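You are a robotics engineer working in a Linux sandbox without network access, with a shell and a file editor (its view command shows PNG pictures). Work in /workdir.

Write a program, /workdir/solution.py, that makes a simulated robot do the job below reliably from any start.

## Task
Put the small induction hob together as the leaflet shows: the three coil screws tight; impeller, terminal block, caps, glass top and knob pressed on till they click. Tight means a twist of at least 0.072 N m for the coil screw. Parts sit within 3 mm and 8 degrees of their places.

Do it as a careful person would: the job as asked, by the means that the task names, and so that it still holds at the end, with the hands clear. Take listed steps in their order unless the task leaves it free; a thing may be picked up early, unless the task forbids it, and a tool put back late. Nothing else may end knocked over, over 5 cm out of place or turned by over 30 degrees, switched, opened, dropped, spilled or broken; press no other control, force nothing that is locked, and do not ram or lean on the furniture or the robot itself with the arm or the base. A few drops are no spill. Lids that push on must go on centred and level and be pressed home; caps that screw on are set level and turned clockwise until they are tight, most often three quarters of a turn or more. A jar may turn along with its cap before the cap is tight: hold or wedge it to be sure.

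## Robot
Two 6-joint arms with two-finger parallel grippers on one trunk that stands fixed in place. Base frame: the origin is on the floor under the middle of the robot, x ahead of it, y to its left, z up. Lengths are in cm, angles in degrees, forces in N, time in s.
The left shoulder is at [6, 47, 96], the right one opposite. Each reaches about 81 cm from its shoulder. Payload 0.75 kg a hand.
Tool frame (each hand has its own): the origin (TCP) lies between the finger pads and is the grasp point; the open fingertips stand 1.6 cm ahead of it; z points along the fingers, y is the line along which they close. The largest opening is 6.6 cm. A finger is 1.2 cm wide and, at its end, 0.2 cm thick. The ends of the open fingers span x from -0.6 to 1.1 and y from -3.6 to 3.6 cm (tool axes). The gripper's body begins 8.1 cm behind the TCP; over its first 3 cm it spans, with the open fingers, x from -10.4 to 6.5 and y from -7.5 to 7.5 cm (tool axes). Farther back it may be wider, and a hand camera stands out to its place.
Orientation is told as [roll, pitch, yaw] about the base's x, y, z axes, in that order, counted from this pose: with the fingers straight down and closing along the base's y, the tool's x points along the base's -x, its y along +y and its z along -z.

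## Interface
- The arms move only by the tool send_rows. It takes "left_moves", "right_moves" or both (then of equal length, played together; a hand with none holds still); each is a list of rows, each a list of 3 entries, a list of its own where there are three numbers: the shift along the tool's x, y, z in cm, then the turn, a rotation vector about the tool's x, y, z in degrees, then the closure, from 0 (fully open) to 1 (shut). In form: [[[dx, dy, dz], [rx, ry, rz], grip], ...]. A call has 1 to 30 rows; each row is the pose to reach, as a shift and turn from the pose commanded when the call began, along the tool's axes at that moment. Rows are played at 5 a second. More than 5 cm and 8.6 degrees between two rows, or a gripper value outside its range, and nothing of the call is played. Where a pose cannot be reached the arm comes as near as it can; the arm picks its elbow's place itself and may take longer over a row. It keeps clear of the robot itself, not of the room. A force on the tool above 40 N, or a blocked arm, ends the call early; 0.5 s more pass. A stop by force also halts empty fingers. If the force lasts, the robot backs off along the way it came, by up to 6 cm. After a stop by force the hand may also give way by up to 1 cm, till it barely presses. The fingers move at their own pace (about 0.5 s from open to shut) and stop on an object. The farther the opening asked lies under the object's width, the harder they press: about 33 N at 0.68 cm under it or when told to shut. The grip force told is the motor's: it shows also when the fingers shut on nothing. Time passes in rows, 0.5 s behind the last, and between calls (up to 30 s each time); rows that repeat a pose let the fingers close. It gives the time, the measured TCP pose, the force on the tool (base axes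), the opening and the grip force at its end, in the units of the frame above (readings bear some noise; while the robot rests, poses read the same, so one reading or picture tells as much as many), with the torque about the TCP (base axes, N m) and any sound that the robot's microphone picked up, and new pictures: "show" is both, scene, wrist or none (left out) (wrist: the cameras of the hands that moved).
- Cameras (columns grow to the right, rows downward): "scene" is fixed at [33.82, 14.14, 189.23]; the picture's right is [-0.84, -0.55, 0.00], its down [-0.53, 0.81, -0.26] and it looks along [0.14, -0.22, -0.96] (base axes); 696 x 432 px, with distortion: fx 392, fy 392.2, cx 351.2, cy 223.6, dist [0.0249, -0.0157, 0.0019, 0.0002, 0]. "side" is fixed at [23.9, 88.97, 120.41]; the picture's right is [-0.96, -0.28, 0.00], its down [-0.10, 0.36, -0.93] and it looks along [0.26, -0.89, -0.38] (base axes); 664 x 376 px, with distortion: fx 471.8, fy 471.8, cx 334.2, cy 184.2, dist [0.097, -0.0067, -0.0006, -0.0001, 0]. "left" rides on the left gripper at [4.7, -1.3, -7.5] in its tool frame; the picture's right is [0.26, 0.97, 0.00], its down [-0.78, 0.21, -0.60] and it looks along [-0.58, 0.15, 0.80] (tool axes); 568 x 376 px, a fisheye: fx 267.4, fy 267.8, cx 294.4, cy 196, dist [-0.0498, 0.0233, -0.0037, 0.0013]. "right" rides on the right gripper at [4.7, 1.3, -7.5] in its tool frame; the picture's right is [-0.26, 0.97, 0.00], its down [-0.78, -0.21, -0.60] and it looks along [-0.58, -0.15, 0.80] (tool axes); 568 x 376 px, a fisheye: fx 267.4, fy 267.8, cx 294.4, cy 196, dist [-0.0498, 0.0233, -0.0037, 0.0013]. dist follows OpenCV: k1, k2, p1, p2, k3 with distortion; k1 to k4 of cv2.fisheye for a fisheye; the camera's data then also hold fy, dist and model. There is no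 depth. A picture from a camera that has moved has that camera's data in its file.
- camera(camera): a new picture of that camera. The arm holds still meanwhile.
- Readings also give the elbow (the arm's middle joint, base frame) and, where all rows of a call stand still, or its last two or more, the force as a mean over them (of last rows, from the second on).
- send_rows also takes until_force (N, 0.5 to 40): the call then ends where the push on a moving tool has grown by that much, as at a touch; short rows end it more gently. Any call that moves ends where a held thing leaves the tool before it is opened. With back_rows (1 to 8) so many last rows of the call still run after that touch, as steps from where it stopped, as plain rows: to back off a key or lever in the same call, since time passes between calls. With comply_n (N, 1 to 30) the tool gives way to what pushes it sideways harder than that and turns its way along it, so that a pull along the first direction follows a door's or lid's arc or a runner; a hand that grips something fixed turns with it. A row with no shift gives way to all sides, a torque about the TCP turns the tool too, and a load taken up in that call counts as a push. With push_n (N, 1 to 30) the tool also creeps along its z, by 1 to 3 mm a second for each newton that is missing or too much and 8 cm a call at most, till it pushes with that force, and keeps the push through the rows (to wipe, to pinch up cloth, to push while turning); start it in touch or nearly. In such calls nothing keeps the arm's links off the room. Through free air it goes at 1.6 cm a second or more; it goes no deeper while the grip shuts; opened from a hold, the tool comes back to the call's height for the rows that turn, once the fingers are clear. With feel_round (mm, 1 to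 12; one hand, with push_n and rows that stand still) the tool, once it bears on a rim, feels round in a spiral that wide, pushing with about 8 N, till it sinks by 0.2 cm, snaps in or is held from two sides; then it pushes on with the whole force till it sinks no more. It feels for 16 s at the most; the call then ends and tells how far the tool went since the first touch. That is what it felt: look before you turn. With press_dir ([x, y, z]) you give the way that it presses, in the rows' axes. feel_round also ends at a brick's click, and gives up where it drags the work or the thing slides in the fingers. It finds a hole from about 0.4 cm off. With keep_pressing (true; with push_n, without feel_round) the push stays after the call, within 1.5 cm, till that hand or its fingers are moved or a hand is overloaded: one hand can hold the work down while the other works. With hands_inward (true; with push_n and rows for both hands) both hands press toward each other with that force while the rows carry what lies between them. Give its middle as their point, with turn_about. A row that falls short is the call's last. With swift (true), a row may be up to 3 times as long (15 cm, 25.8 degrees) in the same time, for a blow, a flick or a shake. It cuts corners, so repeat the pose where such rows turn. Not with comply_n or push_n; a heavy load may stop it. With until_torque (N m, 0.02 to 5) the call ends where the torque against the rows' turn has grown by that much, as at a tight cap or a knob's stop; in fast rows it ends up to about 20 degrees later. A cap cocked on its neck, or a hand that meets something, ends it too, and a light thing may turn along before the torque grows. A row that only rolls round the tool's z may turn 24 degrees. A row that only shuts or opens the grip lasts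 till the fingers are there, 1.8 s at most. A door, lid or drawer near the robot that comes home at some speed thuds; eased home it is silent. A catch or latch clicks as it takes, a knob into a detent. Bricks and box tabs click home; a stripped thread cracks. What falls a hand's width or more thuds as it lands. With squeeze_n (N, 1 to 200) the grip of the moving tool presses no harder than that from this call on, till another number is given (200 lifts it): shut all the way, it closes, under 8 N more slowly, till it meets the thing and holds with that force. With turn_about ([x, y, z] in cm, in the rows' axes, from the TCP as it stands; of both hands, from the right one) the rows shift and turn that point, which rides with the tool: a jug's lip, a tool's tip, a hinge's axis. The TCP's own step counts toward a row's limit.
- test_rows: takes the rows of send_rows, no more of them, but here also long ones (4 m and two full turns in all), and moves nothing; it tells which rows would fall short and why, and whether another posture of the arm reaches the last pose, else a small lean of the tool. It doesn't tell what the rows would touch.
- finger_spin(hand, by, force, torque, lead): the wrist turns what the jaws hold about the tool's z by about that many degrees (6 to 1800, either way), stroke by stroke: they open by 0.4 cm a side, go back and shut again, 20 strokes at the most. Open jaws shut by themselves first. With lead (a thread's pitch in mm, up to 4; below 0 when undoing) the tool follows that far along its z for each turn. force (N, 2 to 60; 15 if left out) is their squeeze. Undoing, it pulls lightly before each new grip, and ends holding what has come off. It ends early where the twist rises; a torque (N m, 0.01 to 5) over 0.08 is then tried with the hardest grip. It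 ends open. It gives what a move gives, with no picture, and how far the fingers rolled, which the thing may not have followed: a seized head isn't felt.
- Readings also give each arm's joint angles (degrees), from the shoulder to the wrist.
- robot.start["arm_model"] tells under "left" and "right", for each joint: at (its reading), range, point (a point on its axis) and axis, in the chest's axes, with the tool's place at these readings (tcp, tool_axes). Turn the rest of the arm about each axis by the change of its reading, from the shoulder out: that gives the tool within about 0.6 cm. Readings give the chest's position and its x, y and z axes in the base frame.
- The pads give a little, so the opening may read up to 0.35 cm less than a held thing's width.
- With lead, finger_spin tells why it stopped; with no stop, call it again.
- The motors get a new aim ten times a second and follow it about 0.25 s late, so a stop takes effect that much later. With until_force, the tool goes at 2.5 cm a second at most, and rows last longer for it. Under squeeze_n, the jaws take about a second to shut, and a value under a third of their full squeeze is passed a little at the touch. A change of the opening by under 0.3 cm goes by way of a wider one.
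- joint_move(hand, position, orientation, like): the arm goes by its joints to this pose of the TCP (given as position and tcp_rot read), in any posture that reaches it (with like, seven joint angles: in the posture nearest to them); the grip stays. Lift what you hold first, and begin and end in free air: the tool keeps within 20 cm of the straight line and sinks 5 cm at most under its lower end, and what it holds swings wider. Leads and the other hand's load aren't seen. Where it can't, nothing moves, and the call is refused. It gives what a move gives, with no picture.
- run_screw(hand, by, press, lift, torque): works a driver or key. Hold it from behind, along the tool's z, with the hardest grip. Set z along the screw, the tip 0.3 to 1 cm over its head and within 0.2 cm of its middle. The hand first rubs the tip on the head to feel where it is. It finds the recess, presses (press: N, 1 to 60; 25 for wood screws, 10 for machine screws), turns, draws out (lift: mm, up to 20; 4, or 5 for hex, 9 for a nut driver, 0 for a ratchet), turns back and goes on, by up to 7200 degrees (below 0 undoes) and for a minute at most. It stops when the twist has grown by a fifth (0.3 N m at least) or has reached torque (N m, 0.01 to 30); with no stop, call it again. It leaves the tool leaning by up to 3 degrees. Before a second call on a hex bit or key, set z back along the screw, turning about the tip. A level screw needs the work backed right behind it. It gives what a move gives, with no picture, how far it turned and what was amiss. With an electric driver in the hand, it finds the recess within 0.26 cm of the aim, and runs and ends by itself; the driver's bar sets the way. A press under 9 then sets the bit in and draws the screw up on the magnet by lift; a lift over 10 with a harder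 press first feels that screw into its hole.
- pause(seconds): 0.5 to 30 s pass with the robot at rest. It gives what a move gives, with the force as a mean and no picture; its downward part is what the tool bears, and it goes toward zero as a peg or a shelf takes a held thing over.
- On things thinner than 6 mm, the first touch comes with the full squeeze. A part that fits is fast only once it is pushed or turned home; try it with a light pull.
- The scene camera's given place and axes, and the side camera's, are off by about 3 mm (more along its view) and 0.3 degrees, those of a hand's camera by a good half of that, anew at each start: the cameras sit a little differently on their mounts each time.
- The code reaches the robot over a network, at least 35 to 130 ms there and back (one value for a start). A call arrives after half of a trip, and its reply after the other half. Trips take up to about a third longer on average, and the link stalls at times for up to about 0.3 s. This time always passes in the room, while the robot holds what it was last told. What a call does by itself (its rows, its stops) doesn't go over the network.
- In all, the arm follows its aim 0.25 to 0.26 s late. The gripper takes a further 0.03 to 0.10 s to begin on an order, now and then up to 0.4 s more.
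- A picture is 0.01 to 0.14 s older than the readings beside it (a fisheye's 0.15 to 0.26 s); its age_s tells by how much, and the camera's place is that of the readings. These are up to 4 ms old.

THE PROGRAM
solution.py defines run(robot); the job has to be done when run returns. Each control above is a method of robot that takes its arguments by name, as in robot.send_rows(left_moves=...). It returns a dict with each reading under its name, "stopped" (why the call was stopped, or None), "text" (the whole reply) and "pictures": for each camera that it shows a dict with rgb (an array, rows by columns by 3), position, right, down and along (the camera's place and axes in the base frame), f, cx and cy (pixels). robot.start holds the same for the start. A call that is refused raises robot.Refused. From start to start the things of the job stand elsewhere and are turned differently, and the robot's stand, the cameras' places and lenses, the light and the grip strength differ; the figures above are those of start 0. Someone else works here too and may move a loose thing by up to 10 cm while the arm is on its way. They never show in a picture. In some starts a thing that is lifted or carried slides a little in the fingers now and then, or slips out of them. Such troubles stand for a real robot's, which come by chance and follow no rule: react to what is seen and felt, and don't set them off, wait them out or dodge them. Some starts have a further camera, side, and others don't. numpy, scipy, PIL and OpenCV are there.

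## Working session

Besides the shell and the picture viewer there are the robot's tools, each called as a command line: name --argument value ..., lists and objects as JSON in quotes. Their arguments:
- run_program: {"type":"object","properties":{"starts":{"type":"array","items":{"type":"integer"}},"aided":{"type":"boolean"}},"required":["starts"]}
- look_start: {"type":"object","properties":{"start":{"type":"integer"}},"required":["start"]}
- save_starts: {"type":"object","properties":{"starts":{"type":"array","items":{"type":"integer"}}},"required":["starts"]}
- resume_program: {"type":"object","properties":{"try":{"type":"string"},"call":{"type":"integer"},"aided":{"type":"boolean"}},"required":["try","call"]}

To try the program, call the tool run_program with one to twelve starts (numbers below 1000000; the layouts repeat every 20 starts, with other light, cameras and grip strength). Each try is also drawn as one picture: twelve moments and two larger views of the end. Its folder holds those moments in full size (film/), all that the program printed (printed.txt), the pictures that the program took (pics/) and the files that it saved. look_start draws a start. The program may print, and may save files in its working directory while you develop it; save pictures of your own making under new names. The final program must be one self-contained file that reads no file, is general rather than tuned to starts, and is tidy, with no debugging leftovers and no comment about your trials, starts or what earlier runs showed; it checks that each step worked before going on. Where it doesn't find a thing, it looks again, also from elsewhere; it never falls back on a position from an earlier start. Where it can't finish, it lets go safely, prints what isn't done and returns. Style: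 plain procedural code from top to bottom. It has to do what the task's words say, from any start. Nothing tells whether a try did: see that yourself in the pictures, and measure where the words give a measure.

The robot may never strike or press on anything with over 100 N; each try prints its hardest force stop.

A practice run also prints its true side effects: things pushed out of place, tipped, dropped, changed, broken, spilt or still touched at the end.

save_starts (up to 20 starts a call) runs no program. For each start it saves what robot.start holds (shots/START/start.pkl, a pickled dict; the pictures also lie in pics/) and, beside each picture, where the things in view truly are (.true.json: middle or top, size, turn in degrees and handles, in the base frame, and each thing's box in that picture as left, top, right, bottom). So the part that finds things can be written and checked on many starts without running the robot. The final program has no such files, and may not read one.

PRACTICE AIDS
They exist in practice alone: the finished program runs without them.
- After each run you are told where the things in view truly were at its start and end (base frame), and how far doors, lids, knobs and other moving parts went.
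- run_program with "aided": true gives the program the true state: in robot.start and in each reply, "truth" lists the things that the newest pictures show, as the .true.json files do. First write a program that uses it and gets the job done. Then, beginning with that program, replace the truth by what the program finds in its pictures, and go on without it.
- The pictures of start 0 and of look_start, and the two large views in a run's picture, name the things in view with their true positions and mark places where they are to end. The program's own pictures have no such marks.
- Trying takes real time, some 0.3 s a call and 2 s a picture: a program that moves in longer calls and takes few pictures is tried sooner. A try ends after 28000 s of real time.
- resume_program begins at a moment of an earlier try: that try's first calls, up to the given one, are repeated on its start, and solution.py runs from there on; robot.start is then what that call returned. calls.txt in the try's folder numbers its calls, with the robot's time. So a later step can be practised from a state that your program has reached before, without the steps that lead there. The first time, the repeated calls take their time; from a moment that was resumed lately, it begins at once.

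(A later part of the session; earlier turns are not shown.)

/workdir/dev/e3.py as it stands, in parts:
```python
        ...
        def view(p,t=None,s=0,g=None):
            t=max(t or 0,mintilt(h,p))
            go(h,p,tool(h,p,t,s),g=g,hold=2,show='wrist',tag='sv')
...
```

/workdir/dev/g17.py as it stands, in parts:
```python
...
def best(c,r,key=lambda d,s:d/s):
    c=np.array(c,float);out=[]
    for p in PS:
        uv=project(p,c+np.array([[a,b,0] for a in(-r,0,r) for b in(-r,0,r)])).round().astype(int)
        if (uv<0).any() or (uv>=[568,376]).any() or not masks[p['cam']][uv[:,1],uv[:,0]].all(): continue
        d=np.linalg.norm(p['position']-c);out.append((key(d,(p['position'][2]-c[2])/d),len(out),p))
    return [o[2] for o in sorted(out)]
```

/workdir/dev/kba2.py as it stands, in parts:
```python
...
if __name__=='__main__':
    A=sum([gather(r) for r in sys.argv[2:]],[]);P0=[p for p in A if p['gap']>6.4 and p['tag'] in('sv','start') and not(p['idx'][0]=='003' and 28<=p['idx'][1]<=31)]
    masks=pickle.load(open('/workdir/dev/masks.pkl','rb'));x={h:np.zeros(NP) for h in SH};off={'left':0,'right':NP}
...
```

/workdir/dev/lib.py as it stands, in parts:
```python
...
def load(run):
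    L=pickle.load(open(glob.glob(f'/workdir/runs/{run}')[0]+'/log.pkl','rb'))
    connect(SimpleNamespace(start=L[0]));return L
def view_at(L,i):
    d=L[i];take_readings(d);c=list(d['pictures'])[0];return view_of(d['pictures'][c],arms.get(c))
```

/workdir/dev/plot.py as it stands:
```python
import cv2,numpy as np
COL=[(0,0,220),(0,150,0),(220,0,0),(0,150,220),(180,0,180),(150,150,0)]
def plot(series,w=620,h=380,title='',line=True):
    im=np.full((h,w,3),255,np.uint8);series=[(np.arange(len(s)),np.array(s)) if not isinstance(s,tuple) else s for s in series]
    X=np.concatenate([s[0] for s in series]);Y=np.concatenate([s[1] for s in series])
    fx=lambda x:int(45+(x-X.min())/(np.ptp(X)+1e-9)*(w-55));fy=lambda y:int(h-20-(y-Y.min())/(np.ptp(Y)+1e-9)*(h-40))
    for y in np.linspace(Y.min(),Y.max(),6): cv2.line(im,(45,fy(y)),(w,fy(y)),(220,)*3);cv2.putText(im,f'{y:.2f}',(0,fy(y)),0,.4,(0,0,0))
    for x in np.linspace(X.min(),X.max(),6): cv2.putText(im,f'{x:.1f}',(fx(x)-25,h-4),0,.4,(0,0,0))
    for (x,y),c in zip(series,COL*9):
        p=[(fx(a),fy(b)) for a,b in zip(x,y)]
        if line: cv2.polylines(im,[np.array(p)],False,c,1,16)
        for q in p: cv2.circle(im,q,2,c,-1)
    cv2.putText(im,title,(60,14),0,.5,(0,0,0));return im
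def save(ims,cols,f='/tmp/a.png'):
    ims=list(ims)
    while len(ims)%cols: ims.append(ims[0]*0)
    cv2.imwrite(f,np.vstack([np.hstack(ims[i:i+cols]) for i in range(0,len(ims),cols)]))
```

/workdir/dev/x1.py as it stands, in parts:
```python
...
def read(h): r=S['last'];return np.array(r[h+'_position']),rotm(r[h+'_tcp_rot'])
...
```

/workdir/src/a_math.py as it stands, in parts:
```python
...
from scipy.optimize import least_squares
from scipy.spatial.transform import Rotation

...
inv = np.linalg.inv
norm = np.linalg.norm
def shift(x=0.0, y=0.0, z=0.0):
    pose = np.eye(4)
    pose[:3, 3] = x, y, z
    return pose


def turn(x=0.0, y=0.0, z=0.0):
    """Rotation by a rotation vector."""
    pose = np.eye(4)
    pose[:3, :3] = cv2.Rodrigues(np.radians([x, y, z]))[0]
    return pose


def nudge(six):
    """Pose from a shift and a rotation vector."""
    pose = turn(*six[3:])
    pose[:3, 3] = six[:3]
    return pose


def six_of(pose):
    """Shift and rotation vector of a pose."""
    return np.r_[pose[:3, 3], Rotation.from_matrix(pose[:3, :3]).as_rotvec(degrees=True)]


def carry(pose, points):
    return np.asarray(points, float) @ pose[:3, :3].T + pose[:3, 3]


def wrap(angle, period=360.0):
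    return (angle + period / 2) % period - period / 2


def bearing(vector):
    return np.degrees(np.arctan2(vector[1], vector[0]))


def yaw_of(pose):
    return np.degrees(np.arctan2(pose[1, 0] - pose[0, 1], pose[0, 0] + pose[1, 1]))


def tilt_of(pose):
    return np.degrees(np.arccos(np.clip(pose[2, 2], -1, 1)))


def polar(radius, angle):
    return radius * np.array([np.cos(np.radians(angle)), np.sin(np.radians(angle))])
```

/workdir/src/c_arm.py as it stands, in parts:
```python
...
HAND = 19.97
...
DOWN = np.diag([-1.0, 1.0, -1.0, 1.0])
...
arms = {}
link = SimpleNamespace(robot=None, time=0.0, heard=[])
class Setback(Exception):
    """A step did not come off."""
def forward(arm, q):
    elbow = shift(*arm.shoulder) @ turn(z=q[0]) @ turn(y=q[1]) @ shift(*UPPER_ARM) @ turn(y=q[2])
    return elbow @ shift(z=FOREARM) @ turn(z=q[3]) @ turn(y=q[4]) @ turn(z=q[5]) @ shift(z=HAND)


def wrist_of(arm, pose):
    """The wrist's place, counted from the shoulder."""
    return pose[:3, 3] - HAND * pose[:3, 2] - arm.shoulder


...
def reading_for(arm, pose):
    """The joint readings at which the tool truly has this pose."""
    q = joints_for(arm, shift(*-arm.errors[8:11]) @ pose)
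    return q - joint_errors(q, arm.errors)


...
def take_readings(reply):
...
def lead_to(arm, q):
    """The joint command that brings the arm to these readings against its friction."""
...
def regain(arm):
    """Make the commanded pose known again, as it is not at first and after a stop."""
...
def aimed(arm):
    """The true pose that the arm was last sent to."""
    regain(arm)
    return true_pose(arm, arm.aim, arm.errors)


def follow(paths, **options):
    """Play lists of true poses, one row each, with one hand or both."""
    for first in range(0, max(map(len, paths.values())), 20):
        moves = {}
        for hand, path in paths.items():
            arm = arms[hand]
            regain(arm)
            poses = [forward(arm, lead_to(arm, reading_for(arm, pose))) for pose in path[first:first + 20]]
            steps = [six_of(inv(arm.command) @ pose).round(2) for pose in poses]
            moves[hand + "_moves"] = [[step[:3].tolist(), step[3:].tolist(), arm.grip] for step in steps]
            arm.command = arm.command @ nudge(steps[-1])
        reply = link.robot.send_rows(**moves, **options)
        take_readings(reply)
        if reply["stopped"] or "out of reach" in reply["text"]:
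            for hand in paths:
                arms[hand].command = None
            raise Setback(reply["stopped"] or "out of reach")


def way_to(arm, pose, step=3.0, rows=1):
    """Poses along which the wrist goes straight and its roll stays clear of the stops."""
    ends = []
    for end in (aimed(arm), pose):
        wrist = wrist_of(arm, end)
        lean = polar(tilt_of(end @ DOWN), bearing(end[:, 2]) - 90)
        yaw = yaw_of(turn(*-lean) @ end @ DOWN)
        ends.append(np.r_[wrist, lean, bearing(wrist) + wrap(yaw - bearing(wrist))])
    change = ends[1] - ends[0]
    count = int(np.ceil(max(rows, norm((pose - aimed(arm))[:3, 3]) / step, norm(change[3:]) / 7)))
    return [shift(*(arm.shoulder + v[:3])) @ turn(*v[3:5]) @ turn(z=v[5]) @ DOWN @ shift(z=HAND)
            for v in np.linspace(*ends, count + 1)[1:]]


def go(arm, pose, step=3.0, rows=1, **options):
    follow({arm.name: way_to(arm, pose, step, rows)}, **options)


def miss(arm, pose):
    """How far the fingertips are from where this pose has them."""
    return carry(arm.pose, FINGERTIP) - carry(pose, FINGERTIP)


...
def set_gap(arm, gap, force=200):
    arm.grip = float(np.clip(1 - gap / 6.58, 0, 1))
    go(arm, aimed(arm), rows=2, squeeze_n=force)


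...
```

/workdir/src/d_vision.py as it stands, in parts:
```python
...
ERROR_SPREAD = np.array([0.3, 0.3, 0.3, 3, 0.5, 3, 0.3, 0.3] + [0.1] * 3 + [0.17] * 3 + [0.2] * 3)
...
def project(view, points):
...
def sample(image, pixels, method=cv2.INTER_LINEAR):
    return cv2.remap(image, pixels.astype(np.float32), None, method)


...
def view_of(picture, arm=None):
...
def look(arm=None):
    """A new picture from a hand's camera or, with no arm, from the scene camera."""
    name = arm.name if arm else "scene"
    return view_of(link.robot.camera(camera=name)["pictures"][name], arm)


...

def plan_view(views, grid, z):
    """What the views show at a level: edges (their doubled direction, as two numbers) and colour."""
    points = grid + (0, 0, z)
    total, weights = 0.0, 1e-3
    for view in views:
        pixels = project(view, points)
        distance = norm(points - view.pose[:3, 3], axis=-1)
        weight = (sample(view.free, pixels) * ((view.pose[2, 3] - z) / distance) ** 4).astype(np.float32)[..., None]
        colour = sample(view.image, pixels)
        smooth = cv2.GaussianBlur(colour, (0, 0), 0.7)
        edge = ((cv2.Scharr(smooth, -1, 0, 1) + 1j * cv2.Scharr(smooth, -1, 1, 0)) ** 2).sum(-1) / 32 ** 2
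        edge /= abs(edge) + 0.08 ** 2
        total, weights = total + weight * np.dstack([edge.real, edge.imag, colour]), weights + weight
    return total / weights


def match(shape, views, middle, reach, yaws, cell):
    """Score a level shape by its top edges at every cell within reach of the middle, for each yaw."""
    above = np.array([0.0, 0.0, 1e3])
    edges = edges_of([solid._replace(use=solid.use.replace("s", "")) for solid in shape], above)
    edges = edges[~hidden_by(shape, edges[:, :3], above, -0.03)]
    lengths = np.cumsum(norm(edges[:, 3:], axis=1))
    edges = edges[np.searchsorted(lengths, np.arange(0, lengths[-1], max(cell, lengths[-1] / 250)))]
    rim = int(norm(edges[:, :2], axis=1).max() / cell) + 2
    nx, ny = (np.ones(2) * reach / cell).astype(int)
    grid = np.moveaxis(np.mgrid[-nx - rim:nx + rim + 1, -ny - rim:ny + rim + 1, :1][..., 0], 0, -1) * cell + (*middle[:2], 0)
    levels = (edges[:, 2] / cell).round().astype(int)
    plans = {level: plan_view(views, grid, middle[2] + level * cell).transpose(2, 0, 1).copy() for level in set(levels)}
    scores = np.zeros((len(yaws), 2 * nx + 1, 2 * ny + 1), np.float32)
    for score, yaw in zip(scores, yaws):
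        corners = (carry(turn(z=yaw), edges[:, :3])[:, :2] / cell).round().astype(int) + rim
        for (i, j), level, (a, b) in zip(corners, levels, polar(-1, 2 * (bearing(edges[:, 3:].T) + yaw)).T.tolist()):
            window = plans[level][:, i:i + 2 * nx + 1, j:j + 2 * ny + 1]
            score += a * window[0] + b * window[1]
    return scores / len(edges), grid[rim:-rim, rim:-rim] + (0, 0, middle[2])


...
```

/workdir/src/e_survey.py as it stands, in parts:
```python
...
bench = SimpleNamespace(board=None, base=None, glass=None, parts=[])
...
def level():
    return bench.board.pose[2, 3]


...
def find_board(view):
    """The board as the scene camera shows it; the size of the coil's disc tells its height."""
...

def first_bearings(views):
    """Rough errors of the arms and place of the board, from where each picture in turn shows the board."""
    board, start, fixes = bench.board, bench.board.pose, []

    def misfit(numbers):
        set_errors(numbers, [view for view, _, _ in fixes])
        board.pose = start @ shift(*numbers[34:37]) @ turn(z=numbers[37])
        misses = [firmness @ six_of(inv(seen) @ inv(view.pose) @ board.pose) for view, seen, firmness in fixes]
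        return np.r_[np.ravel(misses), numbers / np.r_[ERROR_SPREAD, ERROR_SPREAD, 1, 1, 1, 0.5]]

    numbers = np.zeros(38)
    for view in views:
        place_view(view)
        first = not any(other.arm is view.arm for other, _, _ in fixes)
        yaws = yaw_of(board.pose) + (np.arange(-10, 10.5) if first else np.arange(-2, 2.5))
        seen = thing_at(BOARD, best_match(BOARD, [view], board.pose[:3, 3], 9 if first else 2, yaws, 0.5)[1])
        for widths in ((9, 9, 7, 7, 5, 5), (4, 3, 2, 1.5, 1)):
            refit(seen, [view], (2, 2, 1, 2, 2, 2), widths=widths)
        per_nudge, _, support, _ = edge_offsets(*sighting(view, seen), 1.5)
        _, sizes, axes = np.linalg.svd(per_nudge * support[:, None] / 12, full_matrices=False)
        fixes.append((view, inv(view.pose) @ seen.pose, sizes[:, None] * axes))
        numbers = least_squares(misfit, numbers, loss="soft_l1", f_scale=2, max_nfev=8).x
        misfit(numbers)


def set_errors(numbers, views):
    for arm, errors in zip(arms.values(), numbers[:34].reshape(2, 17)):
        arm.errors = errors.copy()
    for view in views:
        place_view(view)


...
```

View /tmp/a.png

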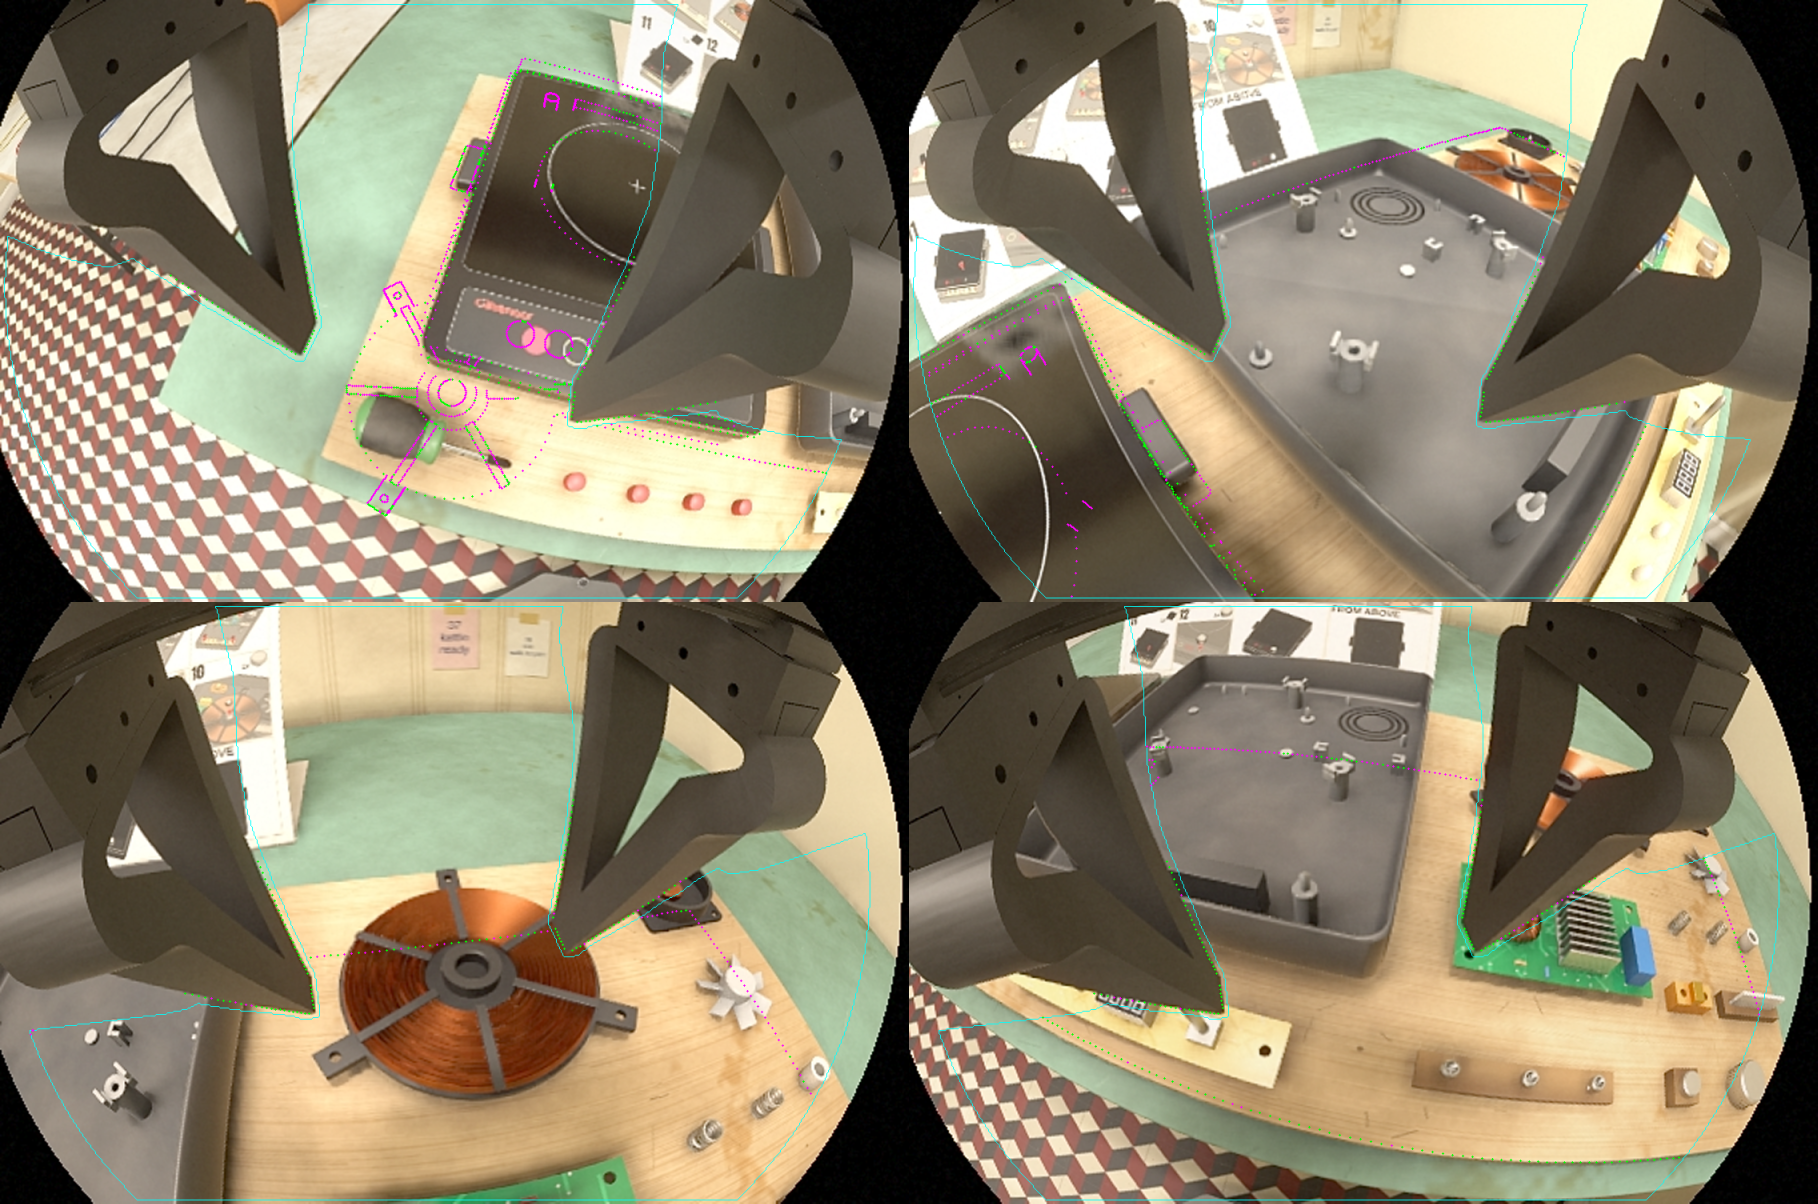

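```bash
cd /workdir && python - <<'E'
s=open('src/e_survey.py').read()
a=s.index('def first_bearings');b=s.index('def set_errors')
s=s[:a]+'''def features_of(view):
    """Distinct spots in a picture laid flat on the board: their places there, rays and descriptions."""
    cell = 0.13
    corner = (*(view.pose[:2, 3] + 15 * view.pose[:2, 2] - 32), level())
    grid = grid_of(corner, (500, 500), cell)
    pixels = project(view, grid)
    usable = (sample(view.free, pixels) > 0.9) & (norm(grid - view.pose[:3, 3], axis=-1) < 42)
    grey = np.sqrt(sample(view.image, pixels, cv2.INTER_CUBIC).mean(-1).clip(0, 2)) * 180
    spots, descriptions = cv2.SIFT_create(1500, contrastThreshold=0.006).detectAndCompute(
        grey.astype(np.uint8), cv2.erode(usable.astype(np.uint8), np.ones((9, 9))))
    places = np.array([(spot.pt[1], spot.pt[0], 0) for spot in spots]) * cell + corner
    return places, carry(inv(view.pose), places), descriptions


def align_arms(views):
    """Fit the arms' errors so that the rays to each spot that two pictures share meet; gives the spots."""
    features = [features_of(view) for view in views]
    numbers, rays = [], []
    for (i, first), (j, second) in itertools.combinations(enumerate(features), 2):
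        near = (cdist(first[0], second[0]) < 8).astype(np.uint8)
        for best, *rest in filter(None, cv2.BFMatcher().knnMatch(first[2], second[2], 2, near)):
            if rest and best.distance < min(0.7 * rest[0].distance, 220):
                numbers.append((i, j))
                rays.append((first[1][best.queryIdx], second[1][best.trainIdx]))
    numbers, rays = np.transpose(numbers), np.swapaxes(rays, 0, 1)

    def crossings():
        poses = np.array([view.pose for view in views])[numbers]
        (a, b), (u, v) = poses[..., :3, 3], np.einsum("knij,knj->kni", poses[..., :3, :3], rays)
        normal = np.cross(u, v)
        size = norm(normal, axis=1)
        return ((b - a) * normal).sum(1) / size, a + u * ((np.cross(b - a, v) * normal).sum(1) / size ** 2)[:, None]

    def misfit(errors, weights):
        set_errors(errors, views)
        return np.r_[crossings()[0] * weights, errors / np.tile(ERROR_SPREAD, 2)]

    errors = np.r_[arms["left"].errors, arms["right"].errors]
    for scale in (2, 1, 0.5, 0.3, 0.15, 0.1, 0.06, 0.06):
        weights = 1 / np.hypot(scale, crossings()[0])
        errors = least_squares(misfit, errors, args=(weights ** 2 * scale,), method="lm", ftol=1e-2).x
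        set_errors(errors, views)
    gaps, spots = crossings()
    return spots[abs(gaps) < 0.08]


'''+s[b:]
open('src/e_survey.py','w').write(s)
s=open('src/d_vision.py').read()
s=s.replace('''def plan_view''','''def grid_of(corner, counts, cell):
    """Points of a level grid."""
    return np.dstack([*np.indices(counts), np.zeros(counts)]) * cell + corner


def plan_view''')
s=s.replace('''    grid = np.moveaxis(np.mgrid[-nx - rim:nx + rim + 1, -ny - rim:ny + rim + 1, :1][..., 0], 0, -1) * cell + (*middle[:2], 0)''','''    half = np.array([nx, ny]) + rim
    grid = grid_of((*(middle[:2] - half * cell), 0), 2 * half + 1, cell)''')
open('src/d_vision.py','w').write(s)
E
sed -i 's/^from scipy.spatial.transform import Rotation/from scipy.spatial.distance import cdist\nfrom scipy.spatial.transform import Rotation/' src/a_math.py
cat > /tmp/t.py <<'E'
exec(open('/workdir/dev/lib.py').read())
ims=[]
for st in sys.argv[1:]:
    L=load('015_start'+st);V=[view_at(L,i) for i,d in enumerate(L) if d['call']=='camera'];t=time.time()
    bench.board=find_board(V[0]);V=V[1:]
    X=align_arms(V);z=X[:,2];zs=np.arange(72,78,.02);z0=zs[np.exp(-((z[:,None]-zs)/.12)**2).sum(0).argmax()]
    print(st,len(X),round(z0,2),(abs(z-z0)<.15).sum(),round(time.time()-t,1))
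    for a in arms.values(): print('   ',a.errors)
    P=plan_view(V,grid_of((32,-50,0),(250,500),.2),z0);ims.append((P[::-1,::-1,:1:-1]*128).clip(0,255).astype(np.uint8))
    pickle.dump(({h:a.errors for h,a in arms.items()},z0),open(f'/tmp/cal{st}.pkl','wb'))
save(ims,3)
E
python /tmp/t.py 0 1 2 4 8 10 18 33
```

```text
0 38 74.64 6 2.6
    [-0.13  0.04  0.1   0.74  0.28 -0.16  0.03  0.11 -0.01 -0.01 -0.    0.15  0.06  0.01  0.07  0.06  0.03]
    [-0.08 -0.03  0.13 -0.93  0.47 -0.64 -0.18  0.14  0.01  0.01  0.    0.13  0.05  0.13  0.22  0.04  0.02]
1 61 77.68 7 2.5
    [-0.15 -0.01  0.01  2.68  0.19 -0.84 -0.06  0.05 -0.02  0.   -0.01  0.03  0.03  0.02 -0.06  0.   -0.01]
    [-0.15 -0.    0.1   1.34  0.74  2.72 -0.11  0.16  0.02 -0.    0.01  0.01 -0.05  0.04  0.11 -0.    0.02]
2 45 74.86 6 2.6
    [ 0.01 -0.02  0.02 -0.35  0.03  0.72 -0.13  0.01  0.01 -0.01  0.    0.01  0.1   0.01  0.02  0.09  0.05]
    [ 0.08 -0.01  0.02  0.41 -0.15  5.42  0.03  0.04 -0.01  0.01 -0.    0.03  0.09  0.03 -0.07  0.13  0.11]
4 78 77.38 10 2.6
    [ 0.05 -0.06 -0.04 -1.24  0.37 -0.13  0.1   0.06  0.01  0.    0.01  0.09  0.04 -0.03  0.05 -0.01 -0.01]
    [ 0.11  0.02 -0.06  1.43 -0.08  0.7  -0.01 -0.02 -0.01 -0.   -0.01 -0.1  -0.01 -0.    0.06  0.04  0.03]
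8 72 76.88 9 2.6
    [-0.03 -0.05  0.01 -0.17  0.29 -1.38 -0.23  0.09  0.03 -0.03 -0.01  0.11  0.14  0.05  0.12  0.11  0.05]
    [ 0.43  0.02 -0.   -1.94  0.42 -3.02 -0.04  0.06 -0.03  0.03  0.01  0.04  0.27  0.03  0.1   0.03 -0.03]
10 118 76.94 23 2.5
    [-0.16 -0.09  0.11  1.39  1.05 -2.09 -0.16  0.21 -0.02 -0.01  0.01  0.05  0.25 -0.09  0.11  0.02 -0.04]
    [-0.11 -0.13 -0.43  1.75  0.21  1.59 -0.01 -0.14  0.02  0.01 -0.01 -0.12 -0.15  0.08  0.17  0.01  0.03]
18 57 75.1 12 2.4
    [-0.01  0.04  0.1  -0.48  0.32 -1.3  -0.11  0.1   0.   -0.01  0.   -0.06 -0.04  0.01  0.06  0.01  0.01]
    [ 0.07  0.    0.03 -0.63  0.07 -2.79  0.02  0.04 -0.    0.01 -0.   -0.1  -0.1   0.03 -0.1  -0.03 -0.02]
33 63 73.9 7 2.5
    [-0.14 -0.07 -0.02  2.28  0.29  0.18  0.05  0.06 -0.01 -0.01  0.    0.18  0.04  0.02 -0.09 -0.08 -0.07]
    [ 0.02  0.06  0.09 -0.68  0.16 -1.78  0.01  0.08  0.01  0.01 -0.   -0.01  0.06  0.05  0.07  0.   -0.02]
```

View /tmp/a.png

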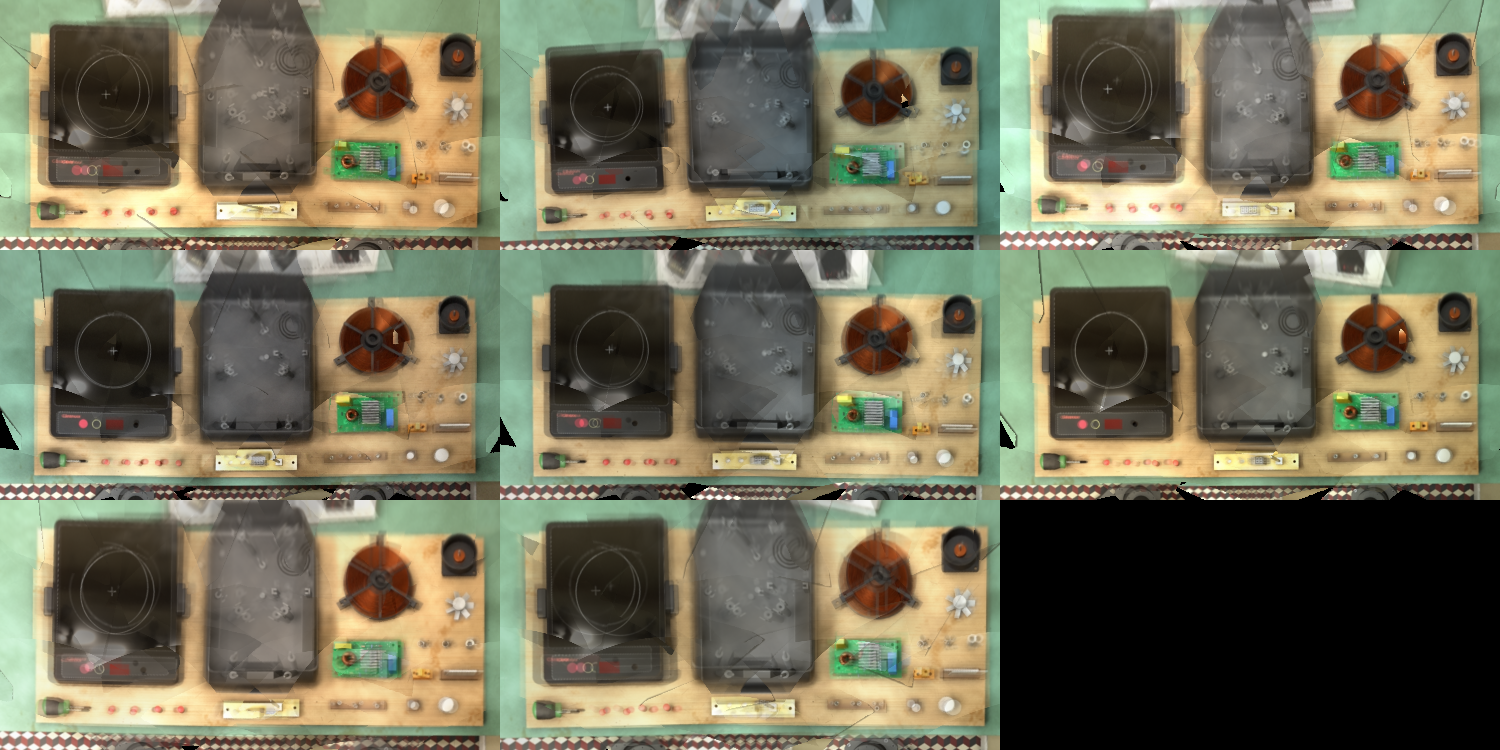

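```bash
cd /workdir && sed -n 48,100p dev/ba.py; sed "s/p\['tag'\] in('sv','start')/p['tag'] in('sv','start','')/" dev/kba2.py > /tmp/kba3.py; for s in 0 1 18; do python /tmp/kba3.py s$s 015_start$s/ ; done 2>&1 | tail -30
```

```text
    return P,X,e
def wood(im,ok):
    f=cv2.GaussianBlur(im.astype(np.float32),(0,0),1)+1
    w=(f[...,0]/f[...,1]>1.05)&(f[...,0]/f[...,1]<1.5)&(f[...,1]/f[...,2]>1.2)&(f[...,1]/f[...,2]<2.3)&(f[...,0]>135)&ok
    return cv2.erode(w.astype(np.uint8),np.ones((7,7)))>0
def band(im,m,s1,s2):
    g=np.log(im.astype(np.float32)@np.float32([.2,.4,.4])+8);m=m.astype(np.float32)
    b=lambda s:cv2.GaussianBlur(g*m,(0,0),s)/(cv2.GaussianBlur(m,(0,0),s)+1e-6)
    return (b(s1)-b(s2))*m
def match(P,masks,res,half,rng,step,thr,woodonly=True):
    G=grid(res);B=[];M=[]
    for p in P:
        im,ok=ortho(p,G,masks[p['cam']],45);m=wood(im,ok) if woodonly else ok;B.append(band(im,m,.8,5));M.append(m)
    obs=[];X=[];o=half+rng
    for i in range(o,G.shape[0]-o,step):
        for j in range(o,G.shape[1]-o,step):
            cs=[c for c in range(len(P)) if M[c][i-half:i+half+1,j-half:j+half+1].mean()>.8]
            if len(cs)<2: continue
            cs.sort(key=lambda c:np.linalg.norm(G[i,j]-P[c]['position']))
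            a=cs[len(cs)//4];T=B[a][i-half:i+half+1,j-half:j+half+1];got=[]
            for c in cs:
                if c==a: continue
                s=cv2.matchTemplate(B[c][i-o:i+o+1,j-o:j+o+1],T,cv2.TM_CCORR_NORMED);_,v,_,(x,y)=cv2.minMaxLoc(s)
                if v<thr or min(x,y)<1 or max(x,y)>2*rng-1: continue
                w=s[y-1:y+2,x-1:x+2];g=np.array([w[2,1]-w[0,1],w[1,2]-w[1,0]])/2
                hxy=(w[2,2]+w[0,0]-w[0,2]-w[2,0])/4;H=np.array([[w[2,1]+w[0,1]-2*v,hxy],[hxy,w[1,2]+w[1,0]-2*v]])
                if np.linalg.eigvalsh(H)[1]>-.015: continue
                d=np.array([y-rng,x-rng])-np.linalg.solve(H,g)
                got.append([c,len(X),*project(P[c],G[i,j]-np.r_[d*res,0])])
            if got: obs+=got+[[a,len(X),*project(P[a],G[i,j])]];X.append(G[i,j])
    return np.array(obs),np.array(X)
if __name__=='__main__':
    run=glob.glob(f'/workdir/runs/{sys.argv[1]}*')[0];L=pickle.load(open(run+'/log.pkl','rb'))
    P0=[dict(p,cam=c,idx=i) for i,d in enumerate(L) for c,p in d['pictures'].items() if c in('left','right')]
    masks={c:fingermask([p for p in P0 if p['cam']==c]) for c in('left','right')}
    pickle.dump(masks,open('/workdir/dev/masks.pkl','wb'))
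    P=P0
    for a in [(.25,12,9,8,.6,False),(.2,12,5,8,.6,False),(.1,16,7,20,.55),(.08,16,4,20,.55),(.08,14,3,16,.55)]:
        t=time.time();obs,X=match(P,masks,*a);P,X,e=solve(P,obs,len(X),X,prior=P0,its=8);print(time.time()-t)
    for c,p in enumerate(P): p['n']=int(((obs[:,0]==c)&(e<1)).sum());p['e']=np.median(e[obs[:,0]==c])
    pickle.dump(P,open(run+'/ba.pkl','wb'))
    for p,q in zip(P,P0):
        d=L[p['idx']];Rd=camR(p)@camR(q).T;tcp=np.array(d[p['cam']+'_position'])
        T=Rot.from_euler('xyz',d[p['cam']+'_tcp_rot'],degrees=True).as_matrix()@np.diag([-1,1,-1])
        w=np.degrees(Rot.from_matrix(Rd).as_rotvec())
        print(p['idx'],p['cam'],p['n'],round(p['e'],2),'tcp',(p['position']+Rd@(tcp-q['position'])-tcp).round(2),'rot',w.round(1),'tool',(T.T@w).round(1),np.round(d[p['cam']+'_joint angles'])[[0,1,3,4,5,6]])
Traceback (most recent call last):
  File "/tmp/kba3.py", line 17, in <module>
    A=sum([gather(r) for r in sys.argv[2:]],[]);P0=[p for p in A if p['gap']>6.4 and p['tag'] in('sv','start','') and not(p['idx'][0]=='003' and 28<=p['idx'][1]<=31)]
           ~~~~~~^^^
  File "/tmp/kba3.py", line 14, in gather
    L=pickle.load(open(glob.glob(f'/workdir/runs/{run}*')[0]+'/log.pkl','rb'))
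                  ~~~~^^^^^^^^^^^^^^^^^^^^^^^^^^^^^^^^^^^^^^^^^^^^^^^^^^^^^^^
FileNotFoundError: [Errno 2] No such file or directory: '/workdir/runs/015_start0/film/log.pkl'
Traceback (most recent call last):
  File "/tmp/kba3.py", line 17, in <module>
    A=sum([gather(r) for r in sys.argv[2:]],[]);P0=[p for p in A if p['gap']>6.4 and p['tag'] in('sv','start','') and not(p['idx'][0]=='003' and 28<=p['idx'][1]<=31)]
           ~~~~~~^^^
  File "/tmp/kba3.py", line 14, in gather
    L=pickle.load(open(glob.glob(f'/workdir/runs/{run}*')[0]+'/log.pkl','rb'))
                  ~~~~^^^^^^^^^^^^^^^^^^^^^^^^^^^^^^^^^^^^^^^^^^^^^^^^^^^^^^^
FileNotFoundError: [Errno 2] No such file or directory: '/workdir/runs/015_start1/film/log.pkl'
Traceback (most recent call last):
  File "/tmp/kba3.py", line 17, in <module>
    A=sum([gather(r) for r in sys.argv[2:]],[]);P0=[p for p in A if p['gap']>6.4 and p['tag'] in('sv','start','') and not(p['idx'][0]=='003' and 28<=p['idx'][1]<=31)]
           ~~~~~~^^^
  File "/tmp/kba3.py", line 14, in gather
    L=pickle.load(open(glob.glob(f'/workdir/runs/{run}*')[0]+'/log.pkl','rb'))
                  ~~~~^^^^^^^^^^^^^^^^^^^^^^^^^^^^^^^^^^^^^^^^^^^^^^^^^^^^^^^
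FileNotFoundError: [Errno 2] No such file or directory: '/workdir/runs/015_start18/film/log.pkl'
```

```bash
cd /workdir && sed -i "s/{run}\*')/{run}')/" /tmp/kba3.py; for s in 0 1 18 10; do python /tmp/kba3.py s$s 015_start$s ; done 2>&1 | tail -30
```

```text
1078 1.0288684373189299
1072 0.9460636935725235
168 0.30110817335894263
302 0.23314381341405171
left [ 0.     0.406  0.26  -0.743  0.066  0.491  0.287  0.241 -0.    -0.    -0.059 -0.24   0.554  0.352  0.037  0.168  0.079]
right [-0.002 -0.67   0.257 -2.889  1.412 -0.132  0.326  0.218  0.     0.     0.168 -0.052  0.412 -0.233 -0.307  0.344  0.22 ]
[]
1133 1.2221473510822434
1339 1.2431078956366712
6 0.17635807026942976
24 0.2233089396356008
left [ 0.     0.165 -0.047  6.713 -0.5   -1.847  0.16  -0.034 -0.    -0.    -0.046 -0.47   0.357  0.225 -0.237  0.082  0.022]
right [0. 0. 0. 0. 0. 0. 0. 0. 0. 0. 0. 0. 0. 0. 0. 0. 0.]
[]
1111 1.211199745359396
1225 1.1842918461823173
256 0.7249491490311178
305 0.2766647637201309
left [0. 0. 0. 0. 0. 0. 0. 0. 0. 0. 0. 0. 0. 0. 0. 0. 0.]
right [ 0.002 -0.248  1.057  0.037 -1.549 -2.996 -0.162  0.11  -0.    -0.     0.216 -0.073 -0.563  0.028 -0.318 -0.236 -0.15 ]
[(0, 0.54)]
1196 0.9546251735830691
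1216 0.9523904446876428
264 0.2703226342050673
599 0.26150144833862254
left [ 0.076 -0.01   0.166  1.824  0.719 -1.682 -0.071  0.145 -0.01  -0.002  0.018  0.164  0.156 -0.118 -0.077  0.139  0.067]
right [-0.228  0.055 -0.16   2.022 -1.179  1.077  0.25   0.096  0.01   0.002  0.048 -0.305 -0.52  -0.127  0.072 -0.096 -0.014]
[(26, 0.59)]
```

```bash
cd /workdir && python - <<'E'
s=open('src/c_arm.py').read()
a=s.index('def follow');b=s.index('def miss')
s=s[:a]+'''def follow(paths, **options):
    """Play lists of true poses, about one row each, with one hand or both; gives the last reply."""
    moving = [arms[hand] for hand in paths]
    for arm in moving:
        regain(arm)
    rows = [[arm.command for arm in moving]]
    for poses in zip(*paths.values()):
        last = rows[-1]
        steps = np.array([six_of(inv(start) @ forward(arm, lead_to(arm, reading_for(arm, pose))))
                          for arm, start, pose in zip(moving, last, poses)])
        count = int((norm(steps.reshape(-1, 2, 3), axis=2) / (4.7, 8.3)).max()) + 1
        rows += [[start @ nudge(step * (i + 1) / count) for start, step in zip(last, steps)] for i in range(count)]
    for chunk in np.array_split(rows[1:], np.ceil((len(rows) - 1) / 24)):
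        moves = {}
        for arm, poses in zip(moving, chunk.swapaxes(0, 1)):
            steps = [six_of(inv(arm.command) @ pose).round(2) for pose in poses]
            moves[arm.name + "_moves"] = [[step[:3].tolist(), step[3:].tolist(), arm.grip] for step in steps]
            arm.command = arm.command @ nudge(steps[-1])
        reply = link.robot.send_rows(**moves, **options)
        take_readings(reply)
        if reply["stopped"] or "out of reach" in reply["text"]:
            for arm in moving:
                arm.command = None
            raise Setback(reply["stopped"] or "out of reach")
    return reply


def easing(length):
    """Shares of a way that is so many full rows long, with ever shorter rows at its end."""
    left, step = [0.0], 0.08
    while left[-1] + 1.2 * step < length:
        left.append(left[-1] + step)
        step = min(2.3 * step, 1)
    return 1 - np.array(left[::-1]) / max(length, 1e-6)


def way_to(arm, pose, step=3.0):
    """Poses along which the wrist goes straight and its roll stays clear of the stops."""
    ends = []
    for end in (aimed(arm), pose):
        wrist = wrist_of(arm, end)
        lean = polar(tilt_of(end @ DOWN), bearing(end[:, 2]) - 90)
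        yaw = yaw_of(turn(*-lean) @ end @ DOWN)
        ends.append(np.r_[wrist, lean, bearing(wrist) + wrap(yaw - bearing(wrist))])
    change = ends[1] - ends[0]
    shares = easing(max(norm((pose - aimed(arm))[:3, 3]) / step, norm(change[3:]) / 7.5))
    return [shift(*(arm.shoulder + v[:3])) @ turn(*v[3:5]) @ turn(z=v[5]) @ DOWN @ shift(z=HAND)
            for v in ends[0] + shares[:, None] * change]


def go(arm, pose, step=3.0, **options):
    return follow({arm.name: way_to(arm, pose, step)}, **options)


def stay(arm, rows=1, **options):
    return follow({arm.name: [aimed(arm)] * rows}, **options)


'''+s[b:]
s=s.replace("go(arm, aimed(arm), rows=2, squeeze_n=force)","stay(arm, 2, squeeze_n=force)")
open('src/c_arm.py','w').write(s)
s=open('src/d_vision.py').read()
s=s.replace('''    name = arm.name if arm else "scene"
    return view_of(link.robot.camera(camera=name)["pictures"][name], arm)''','''    if arm:
        return view_of(stay(arm, show="wrist")["pictures"][arm.name], arm)
    return view_of(link.robot.camera(camera="scene")["pictures"]["scene"])''')
open('src/d_vision.py','w').write(s)
E
cat src/a_math.py src/b_solids.py src/b2_kit.py src/c_arm.py src/d_vision.py src/e_survey.py dev/x3.py > solution.py; rm -r runs/015*
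```

```text
(no output)
```

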